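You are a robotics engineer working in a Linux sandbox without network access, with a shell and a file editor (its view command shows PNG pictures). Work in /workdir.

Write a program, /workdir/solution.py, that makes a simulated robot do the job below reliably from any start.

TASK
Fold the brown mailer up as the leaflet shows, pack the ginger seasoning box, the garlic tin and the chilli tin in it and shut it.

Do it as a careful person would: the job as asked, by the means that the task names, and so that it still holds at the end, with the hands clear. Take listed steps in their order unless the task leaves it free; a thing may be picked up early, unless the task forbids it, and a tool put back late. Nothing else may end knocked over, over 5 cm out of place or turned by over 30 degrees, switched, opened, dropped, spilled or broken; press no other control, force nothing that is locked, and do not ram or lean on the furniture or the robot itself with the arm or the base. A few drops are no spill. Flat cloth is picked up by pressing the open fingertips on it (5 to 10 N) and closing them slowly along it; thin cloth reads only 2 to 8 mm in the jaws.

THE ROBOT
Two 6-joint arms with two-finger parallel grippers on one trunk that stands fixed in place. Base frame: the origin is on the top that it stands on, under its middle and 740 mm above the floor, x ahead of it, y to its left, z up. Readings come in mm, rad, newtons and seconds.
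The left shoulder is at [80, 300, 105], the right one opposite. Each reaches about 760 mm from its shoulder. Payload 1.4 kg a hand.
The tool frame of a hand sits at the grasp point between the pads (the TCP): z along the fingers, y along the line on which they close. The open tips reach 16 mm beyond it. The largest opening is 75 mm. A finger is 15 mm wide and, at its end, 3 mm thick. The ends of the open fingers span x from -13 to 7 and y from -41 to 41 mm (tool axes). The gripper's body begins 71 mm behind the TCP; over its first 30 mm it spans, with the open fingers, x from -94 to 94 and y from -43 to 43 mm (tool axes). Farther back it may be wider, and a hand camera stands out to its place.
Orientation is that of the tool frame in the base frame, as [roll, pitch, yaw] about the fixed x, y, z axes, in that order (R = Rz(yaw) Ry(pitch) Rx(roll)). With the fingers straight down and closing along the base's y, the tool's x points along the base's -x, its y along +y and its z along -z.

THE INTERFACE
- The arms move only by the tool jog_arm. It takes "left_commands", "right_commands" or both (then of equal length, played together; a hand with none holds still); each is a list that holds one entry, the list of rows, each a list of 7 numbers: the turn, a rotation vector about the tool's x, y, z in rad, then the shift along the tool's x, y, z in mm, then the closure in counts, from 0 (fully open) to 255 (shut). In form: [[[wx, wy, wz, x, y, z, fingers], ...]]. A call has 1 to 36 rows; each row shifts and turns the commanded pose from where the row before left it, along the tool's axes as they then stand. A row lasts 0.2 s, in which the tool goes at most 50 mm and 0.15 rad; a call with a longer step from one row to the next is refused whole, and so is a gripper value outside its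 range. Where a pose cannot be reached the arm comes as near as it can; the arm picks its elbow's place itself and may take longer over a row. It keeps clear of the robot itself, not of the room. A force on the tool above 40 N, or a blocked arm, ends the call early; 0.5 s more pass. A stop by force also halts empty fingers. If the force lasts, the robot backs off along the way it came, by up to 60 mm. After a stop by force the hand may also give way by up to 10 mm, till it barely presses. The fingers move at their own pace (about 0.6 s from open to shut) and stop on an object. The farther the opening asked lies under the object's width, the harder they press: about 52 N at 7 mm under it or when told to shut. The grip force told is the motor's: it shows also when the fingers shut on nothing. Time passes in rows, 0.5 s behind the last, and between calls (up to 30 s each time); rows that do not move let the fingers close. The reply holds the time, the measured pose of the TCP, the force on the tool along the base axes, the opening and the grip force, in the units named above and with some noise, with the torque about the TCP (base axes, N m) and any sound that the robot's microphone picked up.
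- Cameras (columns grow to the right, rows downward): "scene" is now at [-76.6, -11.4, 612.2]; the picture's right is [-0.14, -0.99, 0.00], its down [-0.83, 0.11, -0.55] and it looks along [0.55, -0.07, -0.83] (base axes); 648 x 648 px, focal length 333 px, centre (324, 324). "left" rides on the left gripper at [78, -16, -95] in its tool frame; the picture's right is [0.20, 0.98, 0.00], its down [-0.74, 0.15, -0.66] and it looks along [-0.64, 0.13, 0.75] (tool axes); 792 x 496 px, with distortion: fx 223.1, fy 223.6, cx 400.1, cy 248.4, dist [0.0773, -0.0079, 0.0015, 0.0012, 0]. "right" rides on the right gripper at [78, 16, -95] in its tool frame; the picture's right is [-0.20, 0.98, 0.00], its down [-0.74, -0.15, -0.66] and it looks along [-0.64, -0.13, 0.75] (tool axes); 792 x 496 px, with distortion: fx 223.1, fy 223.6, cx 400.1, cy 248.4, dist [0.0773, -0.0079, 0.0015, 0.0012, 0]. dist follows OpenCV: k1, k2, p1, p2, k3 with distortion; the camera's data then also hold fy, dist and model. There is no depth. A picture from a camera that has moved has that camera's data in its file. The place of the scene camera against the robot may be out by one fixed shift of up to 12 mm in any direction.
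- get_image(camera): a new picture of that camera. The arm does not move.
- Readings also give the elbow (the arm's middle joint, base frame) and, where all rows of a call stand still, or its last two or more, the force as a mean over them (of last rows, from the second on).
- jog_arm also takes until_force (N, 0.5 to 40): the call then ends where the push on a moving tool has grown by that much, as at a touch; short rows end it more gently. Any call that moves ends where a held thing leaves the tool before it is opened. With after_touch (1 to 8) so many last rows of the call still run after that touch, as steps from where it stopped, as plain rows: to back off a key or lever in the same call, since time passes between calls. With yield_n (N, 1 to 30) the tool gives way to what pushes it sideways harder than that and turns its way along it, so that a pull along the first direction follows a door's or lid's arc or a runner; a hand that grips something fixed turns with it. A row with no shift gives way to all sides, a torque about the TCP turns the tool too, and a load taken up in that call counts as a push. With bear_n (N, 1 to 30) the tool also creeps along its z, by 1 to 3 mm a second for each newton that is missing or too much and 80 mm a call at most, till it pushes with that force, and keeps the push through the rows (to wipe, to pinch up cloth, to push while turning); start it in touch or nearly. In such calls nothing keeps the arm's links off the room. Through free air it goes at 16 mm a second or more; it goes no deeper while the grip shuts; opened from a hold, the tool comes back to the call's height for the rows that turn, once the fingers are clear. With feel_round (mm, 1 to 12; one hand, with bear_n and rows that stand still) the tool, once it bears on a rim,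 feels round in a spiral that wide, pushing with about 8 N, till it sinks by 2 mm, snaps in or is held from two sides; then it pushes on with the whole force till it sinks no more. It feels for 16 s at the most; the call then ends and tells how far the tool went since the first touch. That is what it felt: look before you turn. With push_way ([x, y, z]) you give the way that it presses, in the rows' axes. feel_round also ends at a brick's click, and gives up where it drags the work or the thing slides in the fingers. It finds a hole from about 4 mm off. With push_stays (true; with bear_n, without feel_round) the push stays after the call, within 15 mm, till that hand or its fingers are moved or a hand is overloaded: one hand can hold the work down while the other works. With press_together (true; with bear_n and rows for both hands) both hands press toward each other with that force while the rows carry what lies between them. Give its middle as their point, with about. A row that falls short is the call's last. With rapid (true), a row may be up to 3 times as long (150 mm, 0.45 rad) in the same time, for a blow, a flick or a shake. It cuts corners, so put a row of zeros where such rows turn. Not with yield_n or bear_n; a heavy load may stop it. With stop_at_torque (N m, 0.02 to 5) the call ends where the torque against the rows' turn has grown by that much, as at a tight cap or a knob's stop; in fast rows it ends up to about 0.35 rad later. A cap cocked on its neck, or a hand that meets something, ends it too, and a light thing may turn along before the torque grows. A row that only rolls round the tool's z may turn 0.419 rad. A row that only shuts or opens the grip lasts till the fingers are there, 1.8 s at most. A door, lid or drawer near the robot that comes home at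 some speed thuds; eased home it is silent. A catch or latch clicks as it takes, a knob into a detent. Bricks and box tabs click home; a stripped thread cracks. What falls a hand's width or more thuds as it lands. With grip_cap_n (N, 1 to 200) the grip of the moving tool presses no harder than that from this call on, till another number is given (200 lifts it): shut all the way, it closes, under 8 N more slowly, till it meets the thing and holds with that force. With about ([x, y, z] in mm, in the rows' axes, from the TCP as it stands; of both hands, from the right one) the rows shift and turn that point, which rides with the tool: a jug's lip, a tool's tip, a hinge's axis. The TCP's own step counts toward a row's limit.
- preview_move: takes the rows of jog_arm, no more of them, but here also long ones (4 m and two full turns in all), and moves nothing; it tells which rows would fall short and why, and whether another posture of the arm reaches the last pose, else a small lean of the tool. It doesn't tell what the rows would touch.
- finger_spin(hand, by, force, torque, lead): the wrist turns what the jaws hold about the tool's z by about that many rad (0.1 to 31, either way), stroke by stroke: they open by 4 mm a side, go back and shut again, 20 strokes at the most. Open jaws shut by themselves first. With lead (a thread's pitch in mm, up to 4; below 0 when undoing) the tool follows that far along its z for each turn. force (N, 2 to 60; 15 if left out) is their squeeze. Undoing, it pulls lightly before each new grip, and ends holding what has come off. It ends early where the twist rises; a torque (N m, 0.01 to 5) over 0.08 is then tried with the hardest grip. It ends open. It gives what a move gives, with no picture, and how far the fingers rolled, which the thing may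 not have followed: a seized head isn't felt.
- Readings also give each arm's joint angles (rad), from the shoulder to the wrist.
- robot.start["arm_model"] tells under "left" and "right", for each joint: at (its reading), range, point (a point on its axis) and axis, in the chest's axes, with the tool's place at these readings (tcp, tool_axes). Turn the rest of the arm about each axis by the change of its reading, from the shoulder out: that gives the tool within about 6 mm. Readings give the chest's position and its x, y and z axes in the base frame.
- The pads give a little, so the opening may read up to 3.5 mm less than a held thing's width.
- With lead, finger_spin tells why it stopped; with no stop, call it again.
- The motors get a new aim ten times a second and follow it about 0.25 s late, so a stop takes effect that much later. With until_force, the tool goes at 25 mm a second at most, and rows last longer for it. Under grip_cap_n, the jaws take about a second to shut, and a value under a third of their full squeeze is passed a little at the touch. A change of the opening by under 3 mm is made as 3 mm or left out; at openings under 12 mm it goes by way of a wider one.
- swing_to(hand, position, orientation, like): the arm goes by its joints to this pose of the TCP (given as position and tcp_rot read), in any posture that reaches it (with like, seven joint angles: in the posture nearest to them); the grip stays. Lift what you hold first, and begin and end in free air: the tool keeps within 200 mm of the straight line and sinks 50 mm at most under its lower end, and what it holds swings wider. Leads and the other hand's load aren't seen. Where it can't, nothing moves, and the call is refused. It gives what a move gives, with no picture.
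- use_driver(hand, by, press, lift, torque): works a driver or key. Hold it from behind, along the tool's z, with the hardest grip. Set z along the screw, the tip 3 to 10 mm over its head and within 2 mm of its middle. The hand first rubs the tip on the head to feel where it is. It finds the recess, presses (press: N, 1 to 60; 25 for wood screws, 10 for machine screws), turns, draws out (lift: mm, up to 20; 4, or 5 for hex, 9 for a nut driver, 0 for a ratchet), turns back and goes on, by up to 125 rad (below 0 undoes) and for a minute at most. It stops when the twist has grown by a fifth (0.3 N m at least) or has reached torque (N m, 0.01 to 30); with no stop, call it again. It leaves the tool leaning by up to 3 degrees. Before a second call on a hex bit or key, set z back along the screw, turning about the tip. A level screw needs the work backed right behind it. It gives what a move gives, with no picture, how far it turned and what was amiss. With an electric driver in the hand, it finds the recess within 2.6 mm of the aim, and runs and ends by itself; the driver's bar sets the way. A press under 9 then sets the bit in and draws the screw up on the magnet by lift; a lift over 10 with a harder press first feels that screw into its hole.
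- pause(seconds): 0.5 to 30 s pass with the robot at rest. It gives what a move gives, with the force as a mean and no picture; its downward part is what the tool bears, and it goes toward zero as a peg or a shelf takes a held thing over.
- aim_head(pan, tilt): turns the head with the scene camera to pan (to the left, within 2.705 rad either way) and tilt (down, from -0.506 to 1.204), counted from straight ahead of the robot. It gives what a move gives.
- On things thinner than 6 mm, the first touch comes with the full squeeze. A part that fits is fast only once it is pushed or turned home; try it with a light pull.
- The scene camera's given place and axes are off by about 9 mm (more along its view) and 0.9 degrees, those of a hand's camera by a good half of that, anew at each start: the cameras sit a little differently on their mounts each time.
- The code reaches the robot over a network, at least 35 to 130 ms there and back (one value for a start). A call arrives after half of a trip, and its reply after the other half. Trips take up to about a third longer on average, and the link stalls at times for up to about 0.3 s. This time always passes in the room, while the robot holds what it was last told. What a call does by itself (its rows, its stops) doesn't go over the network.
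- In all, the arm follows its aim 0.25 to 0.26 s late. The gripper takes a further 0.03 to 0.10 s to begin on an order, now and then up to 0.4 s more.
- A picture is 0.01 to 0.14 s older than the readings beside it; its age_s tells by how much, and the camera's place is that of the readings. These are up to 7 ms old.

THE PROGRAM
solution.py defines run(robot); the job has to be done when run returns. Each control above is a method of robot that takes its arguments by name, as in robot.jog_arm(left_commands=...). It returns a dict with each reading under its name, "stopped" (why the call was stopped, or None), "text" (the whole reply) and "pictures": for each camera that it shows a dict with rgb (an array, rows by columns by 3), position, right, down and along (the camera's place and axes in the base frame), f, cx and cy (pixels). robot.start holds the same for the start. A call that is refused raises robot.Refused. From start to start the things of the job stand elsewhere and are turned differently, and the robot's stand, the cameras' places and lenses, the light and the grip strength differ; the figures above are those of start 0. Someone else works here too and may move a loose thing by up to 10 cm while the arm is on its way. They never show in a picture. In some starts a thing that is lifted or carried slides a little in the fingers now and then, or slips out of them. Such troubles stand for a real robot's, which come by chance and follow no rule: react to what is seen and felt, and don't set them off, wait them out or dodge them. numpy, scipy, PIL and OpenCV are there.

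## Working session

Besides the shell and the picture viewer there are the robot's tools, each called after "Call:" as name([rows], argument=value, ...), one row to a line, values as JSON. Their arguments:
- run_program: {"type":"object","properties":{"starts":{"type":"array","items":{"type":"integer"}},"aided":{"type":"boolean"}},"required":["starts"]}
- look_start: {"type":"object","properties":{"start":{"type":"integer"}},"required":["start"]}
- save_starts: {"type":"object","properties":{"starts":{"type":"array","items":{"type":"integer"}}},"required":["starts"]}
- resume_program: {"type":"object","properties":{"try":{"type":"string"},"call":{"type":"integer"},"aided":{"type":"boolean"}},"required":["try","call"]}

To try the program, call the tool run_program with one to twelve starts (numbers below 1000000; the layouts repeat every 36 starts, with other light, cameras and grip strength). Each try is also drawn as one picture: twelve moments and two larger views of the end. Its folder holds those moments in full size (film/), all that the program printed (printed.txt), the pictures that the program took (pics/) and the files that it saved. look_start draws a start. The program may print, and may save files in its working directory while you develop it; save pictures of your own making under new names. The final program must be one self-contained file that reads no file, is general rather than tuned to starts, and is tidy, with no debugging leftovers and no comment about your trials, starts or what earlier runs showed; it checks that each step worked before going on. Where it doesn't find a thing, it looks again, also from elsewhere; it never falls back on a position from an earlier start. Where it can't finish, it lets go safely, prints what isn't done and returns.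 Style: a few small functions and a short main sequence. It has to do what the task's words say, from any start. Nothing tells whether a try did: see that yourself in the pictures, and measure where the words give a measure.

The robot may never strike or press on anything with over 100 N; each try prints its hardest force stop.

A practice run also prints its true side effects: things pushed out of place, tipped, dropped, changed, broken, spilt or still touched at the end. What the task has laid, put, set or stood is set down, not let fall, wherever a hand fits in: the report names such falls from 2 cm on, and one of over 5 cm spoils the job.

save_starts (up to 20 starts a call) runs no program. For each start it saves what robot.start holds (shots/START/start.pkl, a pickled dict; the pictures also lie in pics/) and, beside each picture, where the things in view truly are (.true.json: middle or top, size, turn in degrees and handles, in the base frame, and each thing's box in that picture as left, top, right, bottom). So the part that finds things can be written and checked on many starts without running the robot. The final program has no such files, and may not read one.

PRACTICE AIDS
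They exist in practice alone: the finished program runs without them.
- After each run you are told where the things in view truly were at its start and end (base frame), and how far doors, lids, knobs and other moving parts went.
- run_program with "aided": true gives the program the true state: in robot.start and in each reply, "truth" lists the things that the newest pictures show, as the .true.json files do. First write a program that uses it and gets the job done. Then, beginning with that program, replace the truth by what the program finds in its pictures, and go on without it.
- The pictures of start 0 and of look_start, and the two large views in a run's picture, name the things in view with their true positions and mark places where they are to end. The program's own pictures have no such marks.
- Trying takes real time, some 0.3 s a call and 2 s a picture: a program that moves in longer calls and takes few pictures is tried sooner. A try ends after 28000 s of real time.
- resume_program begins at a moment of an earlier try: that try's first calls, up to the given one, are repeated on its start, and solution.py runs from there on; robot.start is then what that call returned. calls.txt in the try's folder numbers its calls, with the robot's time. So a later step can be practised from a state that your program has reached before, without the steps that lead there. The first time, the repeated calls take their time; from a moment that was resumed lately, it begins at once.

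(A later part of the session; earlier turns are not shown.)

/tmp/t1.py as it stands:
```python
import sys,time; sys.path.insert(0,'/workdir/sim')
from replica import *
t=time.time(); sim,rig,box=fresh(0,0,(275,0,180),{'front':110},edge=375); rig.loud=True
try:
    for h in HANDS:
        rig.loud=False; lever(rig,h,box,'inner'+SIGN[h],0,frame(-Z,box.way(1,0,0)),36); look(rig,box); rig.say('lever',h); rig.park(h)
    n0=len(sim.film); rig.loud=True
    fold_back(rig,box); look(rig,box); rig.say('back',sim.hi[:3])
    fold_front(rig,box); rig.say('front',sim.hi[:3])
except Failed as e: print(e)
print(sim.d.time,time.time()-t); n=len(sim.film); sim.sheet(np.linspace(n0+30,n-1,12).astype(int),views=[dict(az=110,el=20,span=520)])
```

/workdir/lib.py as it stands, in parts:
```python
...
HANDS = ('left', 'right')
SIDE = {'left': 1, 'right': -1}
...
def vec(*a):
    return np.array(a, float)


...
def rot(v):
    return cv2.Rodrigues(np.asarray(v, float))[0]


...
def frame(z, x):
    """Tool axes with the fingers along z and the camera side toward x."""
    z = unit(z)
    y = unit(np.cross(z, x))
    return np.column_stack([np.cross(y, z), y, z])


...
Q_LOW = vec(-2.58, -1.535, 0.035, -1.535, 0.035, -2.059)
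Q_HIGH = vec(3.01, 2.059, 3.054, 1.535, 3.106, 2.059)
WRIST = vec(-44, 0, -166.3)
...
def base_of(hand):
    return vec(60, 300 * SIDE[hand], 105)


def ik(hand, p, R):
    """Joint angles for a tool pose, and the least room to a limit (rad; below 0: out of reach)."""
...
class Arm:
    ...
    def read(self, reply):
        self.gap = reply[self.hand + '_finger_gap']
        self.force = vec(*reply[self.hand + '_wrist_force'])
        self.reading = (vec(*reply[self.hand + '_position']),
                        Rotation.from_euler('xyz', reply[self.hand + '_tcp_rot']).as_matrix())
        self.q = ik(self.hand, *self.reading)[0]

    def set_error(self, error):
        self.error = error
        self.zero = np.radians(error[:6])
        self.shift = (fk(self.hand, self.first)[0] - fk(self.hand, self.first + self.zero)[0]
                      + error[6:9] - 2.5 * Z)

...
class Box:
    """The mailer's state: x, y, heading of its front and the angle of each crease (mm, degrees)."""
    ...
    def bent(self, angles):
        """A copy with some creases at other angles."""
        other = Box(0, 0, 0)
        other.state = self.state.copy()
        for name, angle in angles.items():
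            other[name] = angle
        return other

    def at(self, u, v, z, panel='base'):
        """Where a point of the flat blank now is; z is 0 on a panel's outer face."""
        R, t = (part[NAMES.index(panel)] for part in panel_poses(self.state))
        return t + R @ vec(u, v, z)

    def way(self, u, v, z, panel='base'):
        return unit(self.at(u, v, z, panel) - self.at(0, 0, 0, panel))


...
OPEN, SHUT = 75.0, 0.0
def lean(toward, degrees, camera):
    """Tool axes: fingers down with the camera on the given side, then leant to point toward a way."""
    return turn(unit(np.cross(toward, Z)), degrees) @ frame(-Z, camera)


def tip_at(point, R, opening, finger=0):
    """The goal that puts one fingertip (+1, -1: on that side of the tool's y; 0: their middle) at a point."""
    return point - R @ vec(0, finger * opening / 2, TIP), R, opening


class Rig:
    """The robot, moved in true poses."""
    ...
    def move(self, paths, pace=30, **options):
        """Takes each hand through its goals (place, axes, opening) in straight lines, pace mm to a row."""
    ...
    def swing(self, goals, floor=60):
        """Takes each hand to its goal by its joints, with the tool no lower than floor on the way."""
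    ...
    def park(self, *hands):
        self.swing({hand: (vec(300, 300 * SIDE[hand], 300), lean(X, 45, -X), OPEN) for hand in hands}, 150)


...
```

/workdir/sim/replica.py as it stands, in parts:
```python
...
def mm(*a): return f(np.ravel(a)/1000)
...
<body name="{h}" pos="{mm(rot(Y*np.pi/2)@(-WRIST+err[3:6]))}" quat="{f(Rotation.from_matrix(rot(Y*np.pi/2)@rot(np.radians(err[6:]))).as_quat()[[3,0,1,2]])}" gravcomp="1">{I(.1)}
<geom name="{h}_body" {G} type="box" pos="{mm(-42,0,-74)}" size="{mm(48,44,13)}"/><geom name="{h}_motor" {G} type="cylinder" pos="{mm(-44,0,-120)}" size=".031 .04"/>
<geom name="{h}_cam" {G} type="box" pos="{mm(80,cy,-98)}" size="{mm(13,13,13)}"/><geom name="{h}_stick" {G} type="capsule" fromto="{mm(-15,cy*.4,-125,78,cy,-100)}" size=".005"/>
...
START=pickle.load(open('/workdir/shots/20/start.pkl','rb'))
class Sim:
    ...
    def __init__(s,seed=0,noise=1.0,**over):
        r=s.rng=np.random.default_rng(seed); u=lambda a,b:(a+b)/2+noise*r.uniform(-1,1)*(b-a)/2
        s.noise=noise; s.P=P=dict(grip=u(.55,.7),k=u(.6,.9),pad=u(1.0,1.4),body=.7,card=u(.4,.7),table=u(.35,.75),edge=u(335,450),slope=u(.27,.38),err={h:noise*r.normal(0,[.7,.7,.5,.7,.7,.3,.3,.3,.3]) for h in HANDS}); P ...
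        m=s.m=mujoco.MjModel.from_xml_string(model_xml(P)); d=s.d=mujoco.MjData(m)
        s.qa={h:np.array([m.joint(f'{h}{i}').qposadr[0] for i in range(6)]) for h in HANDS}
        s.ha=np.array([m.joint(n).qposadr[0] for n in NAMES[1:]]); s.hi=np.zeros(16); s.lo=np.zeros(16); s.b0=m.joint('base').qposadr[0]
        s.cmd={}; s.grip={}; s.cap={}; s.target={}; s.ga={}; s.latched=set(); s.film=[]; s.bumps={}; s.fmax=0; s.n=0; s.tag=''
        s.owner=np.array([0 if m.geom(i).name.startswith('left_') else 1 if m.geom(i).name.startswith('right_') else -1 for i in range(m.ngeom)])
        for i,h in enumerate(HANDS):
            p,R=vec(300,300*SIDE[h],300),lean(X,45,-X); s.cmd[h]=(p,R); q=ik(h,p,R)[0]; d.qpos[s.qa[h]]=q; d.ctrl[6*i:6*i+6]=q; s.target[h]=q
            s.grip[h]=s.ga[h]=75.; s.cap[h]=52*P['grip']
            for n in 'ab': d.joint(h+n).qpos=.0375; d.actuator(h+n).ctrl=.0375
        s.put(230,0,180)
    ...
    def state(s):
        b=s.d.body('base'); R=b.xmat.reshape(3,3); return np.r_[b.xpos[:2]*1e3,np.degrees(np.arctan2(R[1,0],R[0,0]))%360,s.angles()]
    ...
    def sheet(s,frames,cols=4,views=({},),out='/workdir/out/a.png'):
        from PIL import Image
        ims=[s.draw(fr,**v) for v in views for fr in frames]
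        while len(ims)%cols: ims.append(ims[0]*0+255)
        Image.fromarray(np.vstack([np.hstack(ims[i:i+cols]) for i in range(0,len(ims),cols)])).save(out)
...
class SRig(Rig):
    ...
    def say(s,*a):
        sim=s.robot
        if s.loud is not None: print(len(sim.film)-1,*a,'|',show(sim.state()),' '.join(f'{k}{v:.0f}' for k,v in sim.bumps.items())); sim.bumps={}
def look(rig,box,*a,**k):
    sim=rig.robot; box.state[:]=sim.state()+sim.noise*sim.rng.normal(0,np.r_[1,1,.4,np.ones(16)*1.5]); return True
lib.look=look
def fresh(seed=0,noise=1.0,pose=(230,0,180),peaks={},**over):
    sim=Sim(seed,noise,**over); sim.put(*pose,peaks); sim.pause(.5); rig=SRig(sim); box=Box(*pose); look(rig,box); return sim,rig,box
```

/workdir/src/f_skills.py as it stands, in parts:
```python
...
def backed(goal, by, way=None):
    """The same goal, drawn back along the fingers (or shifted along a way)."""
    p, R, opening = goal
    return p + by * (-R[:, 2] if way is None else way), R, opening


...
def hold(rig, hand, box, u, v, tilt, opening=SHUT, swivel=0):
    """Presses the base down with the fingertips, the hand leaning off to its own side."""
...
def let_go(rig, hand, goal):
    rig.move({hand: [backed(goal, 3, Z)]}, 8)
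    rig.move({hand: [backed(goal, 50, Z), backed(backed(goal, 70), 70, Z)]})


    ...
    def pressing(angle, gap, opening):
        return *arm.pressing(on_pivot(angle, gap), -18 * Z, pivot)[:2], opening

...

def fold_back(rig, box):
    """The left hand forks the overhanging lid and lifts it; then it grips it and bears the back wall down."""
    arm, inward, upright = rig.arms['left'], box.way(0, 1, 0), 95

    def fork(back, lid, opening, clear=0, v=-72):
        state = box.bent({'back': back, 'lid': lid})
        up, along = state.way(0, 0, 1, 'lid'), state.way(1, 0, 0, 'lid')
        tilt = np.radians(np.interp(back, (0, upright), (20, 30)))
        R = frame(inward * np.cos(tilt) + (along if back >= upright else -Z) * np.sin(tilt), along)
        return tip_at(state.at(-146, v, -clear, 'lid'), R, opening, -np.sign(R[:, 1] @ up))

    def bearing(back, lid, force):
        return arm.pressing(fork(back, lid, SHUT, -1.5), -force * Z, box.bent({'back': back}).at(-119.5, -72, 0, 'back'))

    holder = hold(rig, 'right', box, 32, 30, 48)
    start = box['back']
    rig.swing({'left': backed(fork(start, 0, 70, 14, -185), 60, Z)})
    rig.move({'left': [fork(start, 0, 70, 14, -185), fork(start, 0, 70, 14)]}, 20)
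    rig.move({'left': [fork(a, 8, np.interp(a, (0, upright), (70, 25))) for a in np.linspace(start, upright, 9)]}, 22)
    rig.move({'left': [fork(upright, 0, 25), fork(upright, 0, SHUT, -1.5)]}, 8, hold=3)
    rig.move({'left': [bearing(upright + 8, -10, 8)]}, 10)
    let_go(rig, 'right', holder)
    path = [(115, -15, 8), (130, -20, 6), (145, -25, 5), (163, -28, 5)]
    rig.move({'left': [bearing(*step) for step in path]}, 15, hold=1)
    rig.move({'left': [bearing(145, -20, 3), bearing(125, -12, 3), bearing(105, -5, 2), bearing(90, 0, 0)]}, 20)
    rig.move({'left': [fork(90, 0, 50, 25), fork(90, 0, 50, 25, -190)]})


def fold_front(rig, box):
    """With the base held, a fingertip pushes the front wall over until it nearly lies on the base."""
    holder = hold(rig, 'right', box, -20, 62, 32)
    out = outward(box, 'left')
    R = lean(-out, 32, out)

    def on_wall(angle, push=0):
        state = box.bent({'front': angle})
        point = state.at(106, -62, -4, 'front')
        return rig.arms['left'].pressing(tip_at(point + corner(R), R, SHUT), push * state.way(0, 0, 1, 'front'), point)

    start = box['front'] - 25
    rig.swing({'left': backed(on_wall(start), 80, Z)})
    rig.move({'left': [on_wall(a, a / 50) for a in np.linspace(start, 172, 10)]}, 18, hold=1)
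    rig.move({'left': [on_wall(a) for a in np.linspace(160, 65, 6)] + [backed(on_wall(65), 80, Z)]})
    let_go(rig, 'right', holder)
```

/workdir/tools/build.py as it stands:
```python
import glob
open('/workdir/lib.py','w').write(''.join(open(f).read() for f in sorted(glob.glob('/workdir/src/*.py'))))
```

View /workdir/out/a.png

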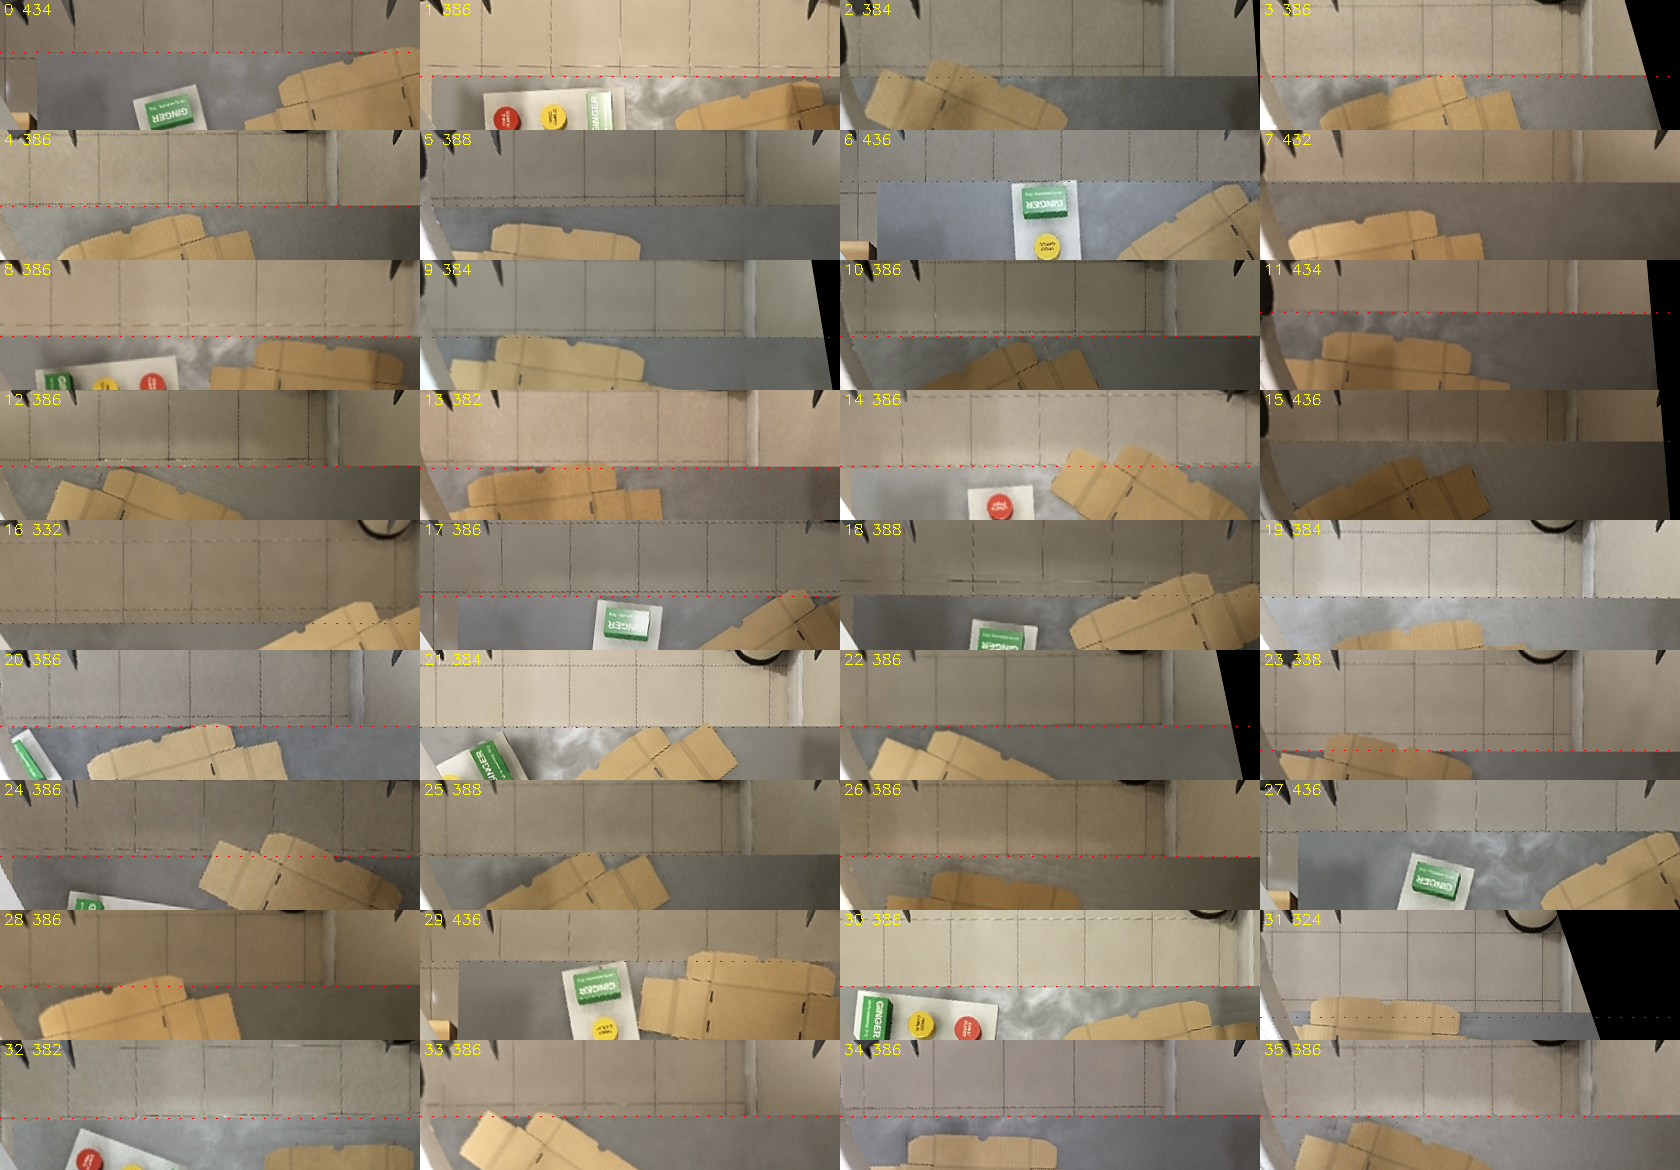

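```bash
cd /workdir; python3 - <<'EOF'
s=open('/workdir/sim/replica.py').read()
s=s.replace("grip=u(.55,.7)","grip=u(.36,.44)")
s=s.replace('pos="{mm(-42,0,-74)}" size="{mm(48,44,13)}"','pos="{mm(-42,0,-80)}" size="{mm(48,44,13)}"')
s+='''
class Ideal:
    """no physics: perfect tracking, records joint room and nearness to the mast"""
    def __init__(s):
        s.P={h:[vec(300,300*SIDE[h],300),lean(X,45,-X),75] for h in HANDS}; s.start=dict(START,**s.out()); s.clear(); s.film=[0]; s.tag=''; s.bumps={}
    def clear(s): s.room={h:(9,0) for h in HANDS}; s.mast=999; s.base=999; s.t=0
    def out(s):
        r=dict(text='',stopped=None)
        for h,(p,R,g) in s.P.items(): r.update({h+'_position':p,h+'_tcp_rot':Rotation.from_matrix(R).as_euler('xyz'),h+'_finger_gap':max(g,20),h+'_wrist_force':np.zeros(3)})
        return r
    def jog_arm(s,**k):
        s.t+=.6+.2*max(len(k.get(h+'_commands',[[]])[0]) for h in HANDS)
        for h in HANDS:
            for row in k.get(h+'_commands',[[]])[0]:
                p,R,g=s.P[h]; p=p+R@row[3:6]; R=R@rot(row[:3]); s.P[h]=[p,R,75*(1-row[6]/255)]
                q,room=ik(h,p,R); s.room[h]=min(s.room[h],(room,int(np.minimum(q-Q_LOW,Q_HIGH-q).argmin())+1))
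                pts=[p+R@a for a in(Z*16,WRIST,vec(80,0,-95))]; s.mast=min(s.mast,*(np.hypot(*a[:2]) for a in pts)); s.base=min(s.base,np.hypot(*(pts[1]-base_of(h))[:2]))
        return s.out()
    def aim_head(s,**k): return s.out()
def kin(skill,angles={},poses=((245,0),(295,0),(345,0),(245,-100),(295,-130),(345,-130))):
    for x,y in poses:
        r=Ideal(); rig=Rig(r)
        for a in rig.arms.values(): a.set_error(np.r_[np.zeros(8),2.5,np.zeros(6)])
        box=Box(x,y,180).bent(angles); rig.park(*HANDS); r.clear(); e=''
        try: skill(rig,box)
        except Failed as x_: e=str(x_)
        print((x,y),' '.join(f'{h[0]}{r.room[h][0]:.2f}j{r.room[h][1]}' for h in HANDS),f'mast {r.mast:.0f} base {r.base:.0f} t {r.t:.0f}',e)
'''
s=s.replace("    sim=rig.robot; box.state[:]=","    sim=rig.robot\n    if not isinstance(sim,Sim): return True\n    box.state[:]=")
open('/workdir/sim/replica.py','w').write(s)
s=open('/workdir/src/f_skills.py').read()
s=s.replace("v=-72","v=-81").replace("-119.5, -72, 0","-119.5, -81, 0").replace("hold(rig, 'right', box, 32, 30, 48)","hold(rig, 'right', box, 25, 25, 45, swivel=45)").replace("(20, 30)","(20, 27)")
open('/workdir/src/f_skills.py','w').write(s)
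EOF
python3 tools/build.py; cat > /tmp/t2.py <<'EOF'
import sys,time; sys.path.insert(0,'/workdir/sim')
from replica import *
kin(fold_back,{'front':50}); print(); kin(fold_front,{'front':50,'back':80})
EOF
python3 /tmp/t2.py; sed -i 's/(275,0,180)/(295,0,180)/; s/edge=375/edge=385/' /tmp/t1.py; python3 /tmp/t1.py
```

```text
(245, 0) l0.31j5 r0.40j4 mast 173 base 163 t 29 the left arm cannot reach [217. 103.  36.]
(295, 0) l0.23j4 r0.41j4 mast 208 base 168 t 29 the left arm cannot reach [258. 102.  24.]
(345, 0) l0.07j4 r0.43j4 mast 244 base 175 t 39 
(245, -100) l0.09j3 r0.16j3 mast 185 base 89 t 39 
(295, -130) l0.29j3 r0.21j3 mast 208 base 112 t 39 
(345, -130) l0.35j5 r0.35j3 mast 252 base 160 t 38 

(245, 0) l0.35j4 r0.33j4 mast 152 base 161 t 21 
(295, 0) l0.35j4 r0.33j4 mast 200 base 164 t 21 
(345, 0) l0.34j4 r0.33j4 mast 248 base 166 t 21 
(245, -100) l0.35j4 r0.21j4 mast 142 base 161 t 21 
(295, -130) l0.35j4 r0.15j4 mast 191 base 164 t 21 
(345, -130) l0.35j4 r0.14j4 mast 241 base 167 t 21 
52  L(296,204,1) e(0,0,0) F(1,3,10) g53 force | (295,2,180) fr=48 ba=-3 li=-6 
71 lever left | (296,-16,181) fr=47 ba=-4 li=-6 
156 lever right | (298,-19,182) fr=47 ba=-4 li=-6 
180  R(246,-76,111) e(1,-1,1) F(0,0,0) g0  | (298,-19,182) fr=47 ba=-4 li=-5 
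190  R(274,-44,13) e(0,0,0) F(0,0,0) g0  | (298,-19,182) fr=47 ba=-4 li=-5 
208  R(273,-45,4) e(28,33,30) F(-3,-3,25) g0  | (298,-19,182) fr=47 li=-11 
226  L(441,158,71) e(1,0,-2) F(0,0,0) g69  | (298,-19,182) fr=47 li=-11 
238  L(444,54,11) e(1,0,-2) F(0,0,0) g69  | (297,-19,181) fr=47 li=-8 wi-=8 
275  L(339,64,89) e(8,0,1) F(2,1,0) g24  | (297,-20,181) fr=47 ba=85 li=21 wi-=3 
289  L(352,63,93) e(7,-1,2) F(1,3,4) g2  | (296,-19,182) fr=47 ba=85 li=13 
296  L(351,63,91) e(19,-10,18) F(3,9,19) g2  | (296,-19,182) fr=47 ba=85 li=12 
308  R(276,-46,12) e(2,-1,1) F(0,0,0) g0  | (296,-20,182) fr=47 ba=86 li=11 tu=3 
316  R(241,-81,127) e(1,-1,0) F(0,0,0) g0  | (295,-20,182) fr=47 ba=86 li=11 
the left arm cannot reach [259.  83.  23.]
63.46000000003159 4.722447156906128
```

```bash
cd /workdir; python3 - <<'EOF'
s=open('/workdir/src/f_skills.py').read()
a=s.index('def fold_back'); b=s.index('def fold_front')
s=s[:a]+'''def fold_back(rig, box):
    """The left hand forks the overhanging lid and lifts it; then it grips it and bears the back wall down."""
    arm, inward = rig.arms['left'], box.way(0, 1, 0)

    def fork(back, lid, opening, clear=0, v=-86, push=0, press=0):
        state = box.bent({'back': back, 'lid': lid})
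        up, along = state.way(0, 0, 1, 'lid'), state.way(1, 0, 0, 'lid')
        point = state.at(-146, v, -clear, 'lid')
        R = frame(inward + along * np.interp(back, (0, 100), (0, 0.5))
                  + up * np.interp(back, (0, 105, 160), (-0.36, 0, 0.45)), along)
        return arm.pressing(tip_at(point, R, opening, -np.sign(R[:, 1] @ up)), push * up - press * Z, point)

    holder = hold(rig, 'right', box, 25, 25, 45, swivel=45)
    start = box['back']
    rig.swing({'left': backed(fork(start, 0, 70, 14, -185), 60, Z)})
    rig.move({'left': [fork(start, 0, 70, 14, -185), fork(start, 0, 70, 14)]}, 20)
    rig.move({'left': [fork(a, 5, np.interp(a, (0, 100), (70, 20)), push=a / 45)
                       for a in np.linspace(start, 105, 9)]}, 22)
    rig.move({'left': [fork(108, -8, SHUT, push=2.5)]}, 5, hold=4, grip_cap_n=25)
    rig.move({'left': [fork(116, -14, SHUT, push=2.5, press=3)]}, 10)
    rig.move({'left': [fork(118, -15, SHUT, press=5)]}, 10)
    let_go(rig, 'right', holder)
    rig.move({'left': [fork(back, lid, SHUT, press=4) for back, lid in ((135, -20), (150, -22), (166, -22))]},
             15, hold=1)
    rig.move({'left': [fork(back, lid, SHUT) for back, lid in ((145, -18), (125, -12), (105, -5), (88, 0))]}, 20)
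    rig.move({'left': [fork(88, 0, 50, 25), fork(88, 0, 50, 25, -190)]}, grip_cap_n=200)


'''+s[b:]
open('/workdir/src/f_skills.py','w').write(s)
EOF
python3 tools/build.py; cat > /tmp/t2.py <<'EOF'
import sys,time; sys.path.insert(0,'/workdir/sim')
from replica import *
kin(fold_back,{'front':50})
t=time.time(); sim,rig,box=fresh(0,0,(295,0,180),{'front':110,'inner+':55,'inner-':55},edge=385); rig.loud=True
try:
    fold_back(rig,box); look(rig,box); rig.say('back',sim.hi[:3].round()); rig.park('left')
    fold_front(rig,box); rig.say('front',sim.hi[:3].round())
except Failed as e: print(e)
n=len(sim.film); sim.sheet(np.linspace(30,n-1,16).astype(int),views=[dict(az=110,el=20,span=520)])
EOF
python3 /tmp/t2.py
```

```text
(245, 0) l0.09j3 r0.40j4 mast 173 base 126 t 42 
(295, 0) l0.22j3 r0.41j4 mast 208 base 168 t 42 
(345, 0) l0.06j4 r0.43j4 mast 244 base 175 t 42 
(245, -100) l0.26j3 r0.16j3 mast 202 base 89 t 42 
(295, -130) l0.35j5 r0.21j3 mast 229 base 112 t 42 
(345, -130) l0.34j5 r0.35j3 mast 275 base 160 t 42 
14  R(241,-55,111) e(1,0,1) F(0,0,0) g0  | (295,0,180) fr=48 ba=-3 li=-4 in+=16 in-=16 
24  R(269,-25,13) e(-1,0,0) F(0,0,0) g0  | (295,0,180) fr=48 ba=-3 li=-5 in+=15 in-=15 
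42  R(269,-26,4) e(26,34,30) F(-3,-3,25) g0  | (295,0,180) fr=47 li=-11 in+=15 in-=15 
60  L(441,173,78) e(0,0,1) F(0,0,0) g69  | (294,-1,180) fr=47 li=-11 in+=14 in-=14 
71  L(442,75,17) e(0,1,-1) F(0,0,0) g69  | (295,-1,180) fr=47 li=-4 in+=14 in-=14 wi-=8 
108  L(322,86,86) e(11,0,6) F(2,2,3) g19  | (294,-1,180) fr=47 ba=98 li=17 tu=-3 in+=14 in-=14 wi-=6 
127  L(330,86,90) e(9,0,4) F(2,2,1) g2  | (292,0,181) fr=47 ba=101 in+=14 in-=14 wi-=-3 R_m5:tuck0
133  L(319,85,85) e(9,-4,9) F(0,4,9) g3  | (291,1,181) fr=47 ba=109 li=-8 in+=14 in-=14 wi-=-7 
138  L(322,86,86) e(8,-6,12) F(0,3,9) g3  | (291,1,182) fr=47 ba=105 in+=14 in-=14 wi-=-8 
150  R(272,-26,12) e(2,-1,1) F(0,0,0) g0  | (291,1,181) fr=47 ba=103 li=4 in+=14 in-=14 wi-=-8 
158  R(236,-60,127) e(1,0,0) F(0,0,0) g0  | (290,0,182) fr=47 ba=102 li=5 in+=14 in-=14 wi-=-8 R_body:lid3 R_body:tuck2
180  L(284,79,51) e(19,-13,28) F(3,1,11) g6  | (307,-3,190) fr=43 ba=139 li=10 tu=-60 be+=-14 ou+=-4 in+=14 be-=-15 in-=14 wi-=-28 
202  L(355,86,90) e(-1,0,-1) F(0,0,0) g2  | (291,-6,184) fr=47 ba=74 li=10 tu=-19 be+=-4 in+=14 be-=-4 in-=14 
210  L(356,188,90) e(0,0,-1) F(0,0,0) g49  | (289,-5,186) fr=47 ba=68 li=4 tu=-19 be+=-3 in+=14 be-=-3 in-=14 
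210 back [110. 139.  21.] | (289,-5,186) fr=47 ba=68 li=4 tu=-19 be+=-3 in+=14 be-=-3 in-=14 
231  L(310,300,289) e(-1,0,0) F(0,0,0) g74  | (289,-5,186) fr=47 ba=63 tu=-18 in+=14 in-=14 
244  R(318,-96,118) e(0,0,0) F(0,0,0) g0  | (289,-5,186) fr=47 ba=61 tu=-18 in+=14 in-=14 
254  R(315,-65,11) e(0,-1,-1) F(0,0,0) g0  | (289,-5,186) fr=47 ba=61 li=-3 tu=-18 in+=14 in-=14 
266  R(314,-66,3) e(10,18,13) F(0,-1,24) g0  | (289,-5,186) fr=47 ba=59 li=-3 tu=-18 in+=14 in-=14 
284  L(178,46,99) e(0,0,0) F(0,0,0) g0  | (289,-5,186) fr=47 ba=58 li=-3 tu=-18 in+=14 in-=14 
302  L(277,52,20) e(4,-7,6) F(-1,2,10) g0  | (293,-5,184) fr=162 ba=60 tu=-18 fe+=-90 in+=14 fe-=-87 in-=14 
314  L(201,49,127) e(1,0,0) F(0,0,0) g0  | (294,-5,183) fr=82 ba=59 li=-3 tu=-18 fe+=-41 in+=14 fe-=-40 in-=14 
322  R(315,-63,10) e(0,1,1) F(0,0,0) g0  | (294,-5,183) fr=81 ba=59 li=-3 tu=-18 fe+=-40 in+=14 fe-=-38 in-=14 
330  R(318,-101,136) e(0,1,0) F(0,0,0) g0  | (294,-5,183) fr=80 ba=60 li=-3 tu=-18 fe+=-39 in+=14 fe-=-37 in-=14 
330 front [162. 139.  21.] | (294,-5,183) fr=80 ba=60 li=-3 tu=-18 fe+=-39 in+=14 fe-=-37 in-=14 
```

View /workdir/out/a.png

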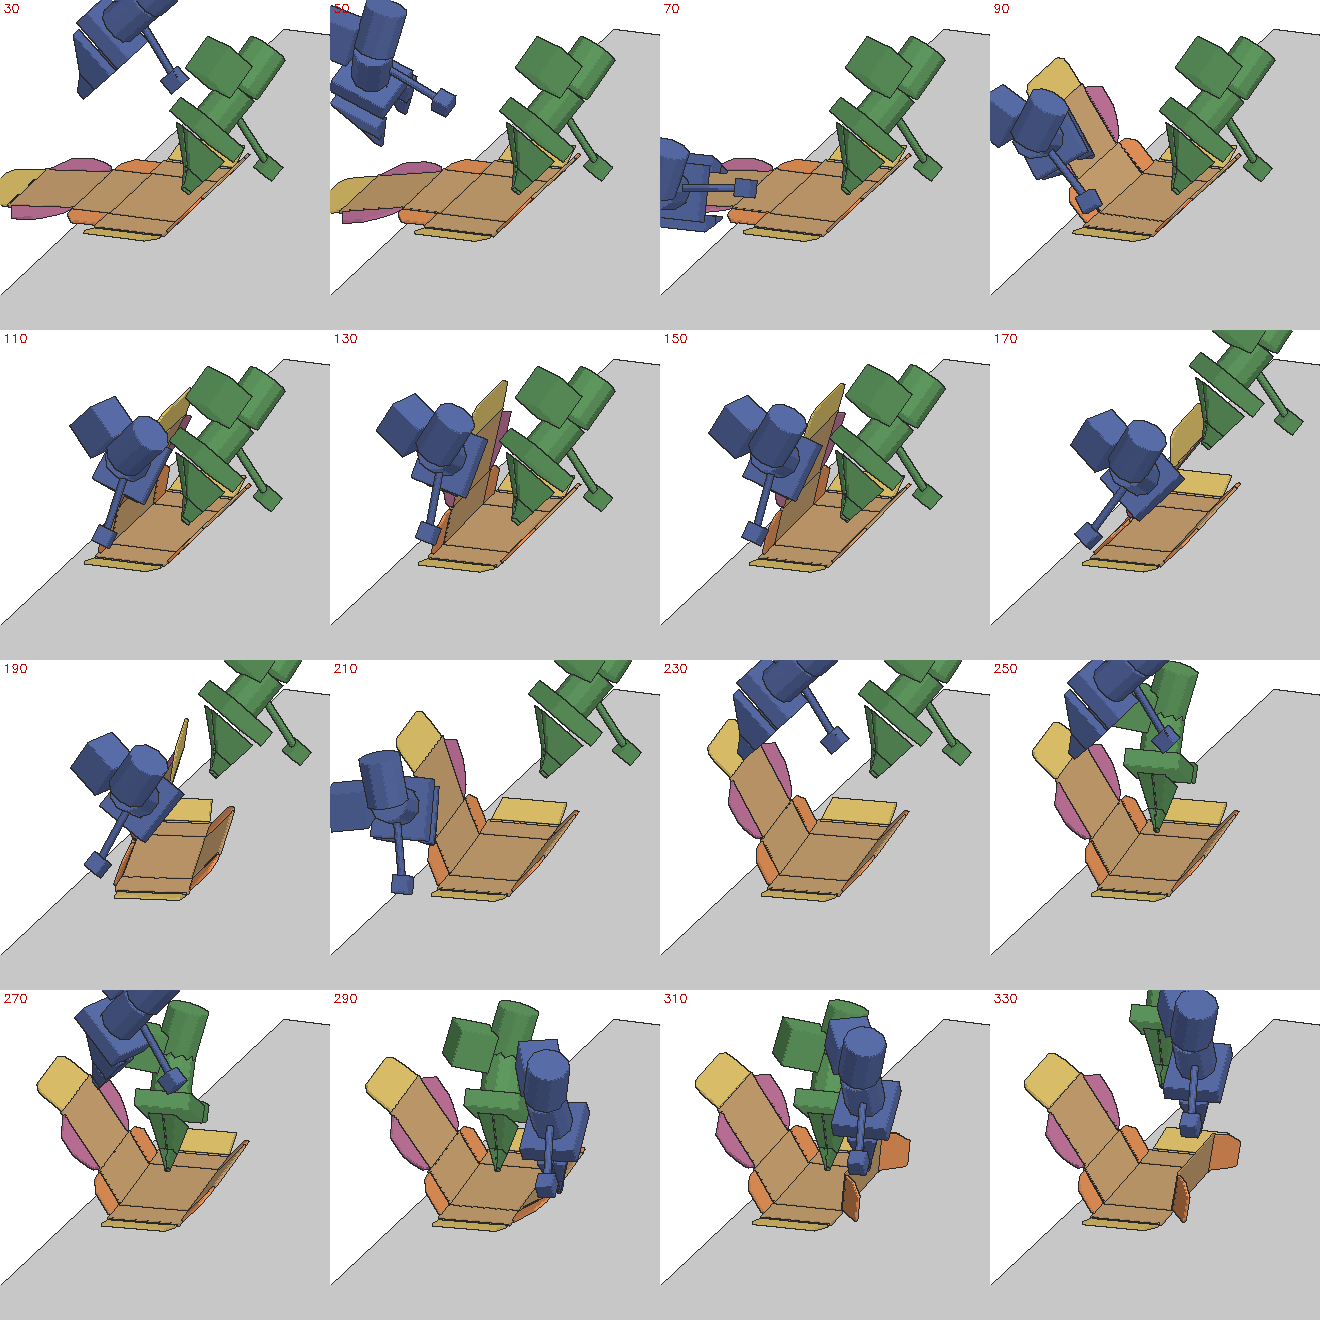

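```bash
cd /workdir; grep -v TEXT runs/020_start20/log.txt | cut -c1-170 | tail -42; grep -h "fe[+-]" runs/016_start*/log.txt | tail -5 | cut -c1-200
```

```text
#117 t=240 held 90 (1,-2,0) | T(273,7,2)179 fr=89
#118 t=243    free | T(268,6,2)179 fr=62
#125 t=254 held 45 (-1,1,4) | T(271,6,2)179 fr=44
#126 t=257    free | T(274,7,2)179 fr=57
#128 t=262 pushed 25 (1,-1,0) | T(254,8,2)181 fr=47
#129 t=264    free | T(254,8,2)181 fr=49
#131 t=268 pushed 2 (1,0,8) | T(219,7,9)181 t7 fr=30
#132 t=270    free | T(220,7,2)181 t1 fr=49
#134 t=274 pushed 2 (0,0,3) | T(199,6,22)182 t21 fr=26
#135 t=277    free | T(203,3,2)182 t1 fr=47
#142 t=286 held 90 (1,2,-1) | T(208,5,2)182 fr=89
#143 carry L(139,31,11) e(46,2,-51) F(1,0,0) g2 STOP out of reach | T(203,4,2)182 fr=55
#143 t=288    free | T(203,4,2)182 fr=55
#150 t=299 held 110 (-1,3,0) | T(208,6,2)183 t1 fr=108
#151 carry L(141,30,16) e(41,0,-51) F(1,2,-1) g33 STOP out of reach | T(203,4,2)182 fr=58
#151 t=303    free | T(203,4,2)182 fr=58
#158 t=314 held 130 (-2,2,2) | T(208,6,2)183 fr=129
#159 carry L(109,32,54) e(7,1,-15) F(0,1,-1) g40 STOP out of reach | T(198,5,2)182 fr=59
#159 t=319    free | T(198,5,2)182 fr=59
#160 hold L(227,37,88) e(-2,6,0) F(0,-1,0) g36  | T(258,5,2)178 fr=63
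#161 hold L(223,39,12) e(-5,8,-2) F(0,-1,1) g36  | T(257,5,2)178 fr=57
#162 hold L(228,33,7) e(-1,-7,11) F(-2,7,18) g36  | T(261,-2,2)177 fr=57
#163 over R(160,-12,98) e(-2,-1,-1) F(0,-1,1) g0  | T(261,-3,2)177 fr=57
#164 over R(158,-16,28) e(-4,-4,-1) F(1,1,1) g0  | T(261,-3,2)177 fr=57
#165 over R(201,-15,50) e(-7,-1,-1) F(-4,-1,0) g0  | T(277,8,2)188 fr=71
#166 over R(208,-15,49) e(-23,-1,3) F(-6,-2,9) g0  | T(280,12,2)191 fr=73
#167 over R(216,-14,48) e(-40,0,8) F(-11,-6,21) g0  | T(285,16,2)194 fr=75
#168 over R(217,-14,45) e(-49,1,12) F(-12,-9,29) g0  | T(285,17,2)195 fr=76
#169 over R(214,-13,39) e(-56,4,16) F(-13,-8,34) g0  | T(285,17,2)195 fr=76
#170 over R(162,-11,99) e(0,1,0) F(1,0,-2) g0  | T(285,17,2)195 fr=66
#171 over R(199,-22,105) e(1,0,0) F(-1,-1,-1) g0  | T(285,17,2)195 fr=66
#172 over R(196,-25,33) e(-2,-3,-1) F(0,0,1) g0  | T(285,17,2)195 fr=66
#173 over R(224,-17,48) e(-13,-6,-3) F(-6,-2,-3) g0  | T(289,22,2)200 fr=77
#174 over R(226,-17,47) e(-40,-15,1) F(-11,-7,13) g0  | T(290,23,2)201 fr=77
#175 over R(228,-15,44) e(-58,-26,5) F(-14,-14,25) g0  | T(290,23,2)201 fr=80
#176 over R(223,-15,49) e(-70,-37,18) F(0,-3,11) g0 STOP stopped in row 3 (right hand): the force on the tool passed  | T(290,23,2)201 fr=81
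#177 over R(225,-13,49) e(-74,-36,26) F(0,-3,10) g0 STOP stopped in row 6 (right hand): the force on the tool passed  | T(291,25,2)202 fr=82
#178 over R(223,-11,49) e(-78,-36,34) F(-1,-6,11) g0 STOP stopped in row 6 (right hand): the force on the tool passed  | T(291,25,2)202 fr=82
#179 over R(223,-10,48) e(-80,-35,40) F(1,-6,13) g0 STOP stopped in row 5 (right hand): the force on the tool passed  | T(291,26,2)202 fr=82
#180 over R(222,-9,48) e(-80,-34,46) F(0,-6,14) g0 STOP stopped in row 6 (right hand): the force on the tool passed  | T(291,26,2)202 fr=82
#181 over R(200,-22,99) e(2,0,-6) F(0,1,-1) g0  | T(299,30,2)208 fr=68
#181 t=358 MARK end | T(299,30,2)208 fr=68
#131 t=202 held 52 0 2.2 (-2,1,8) | T(264,114,2)15 fr=140 fe+=-4 fe-=-4
#136 t=198 held 52 0 2.2 (-3,1,8) | T(259,110,2)15 fr=141 fe+=-10 fe-=-10
```

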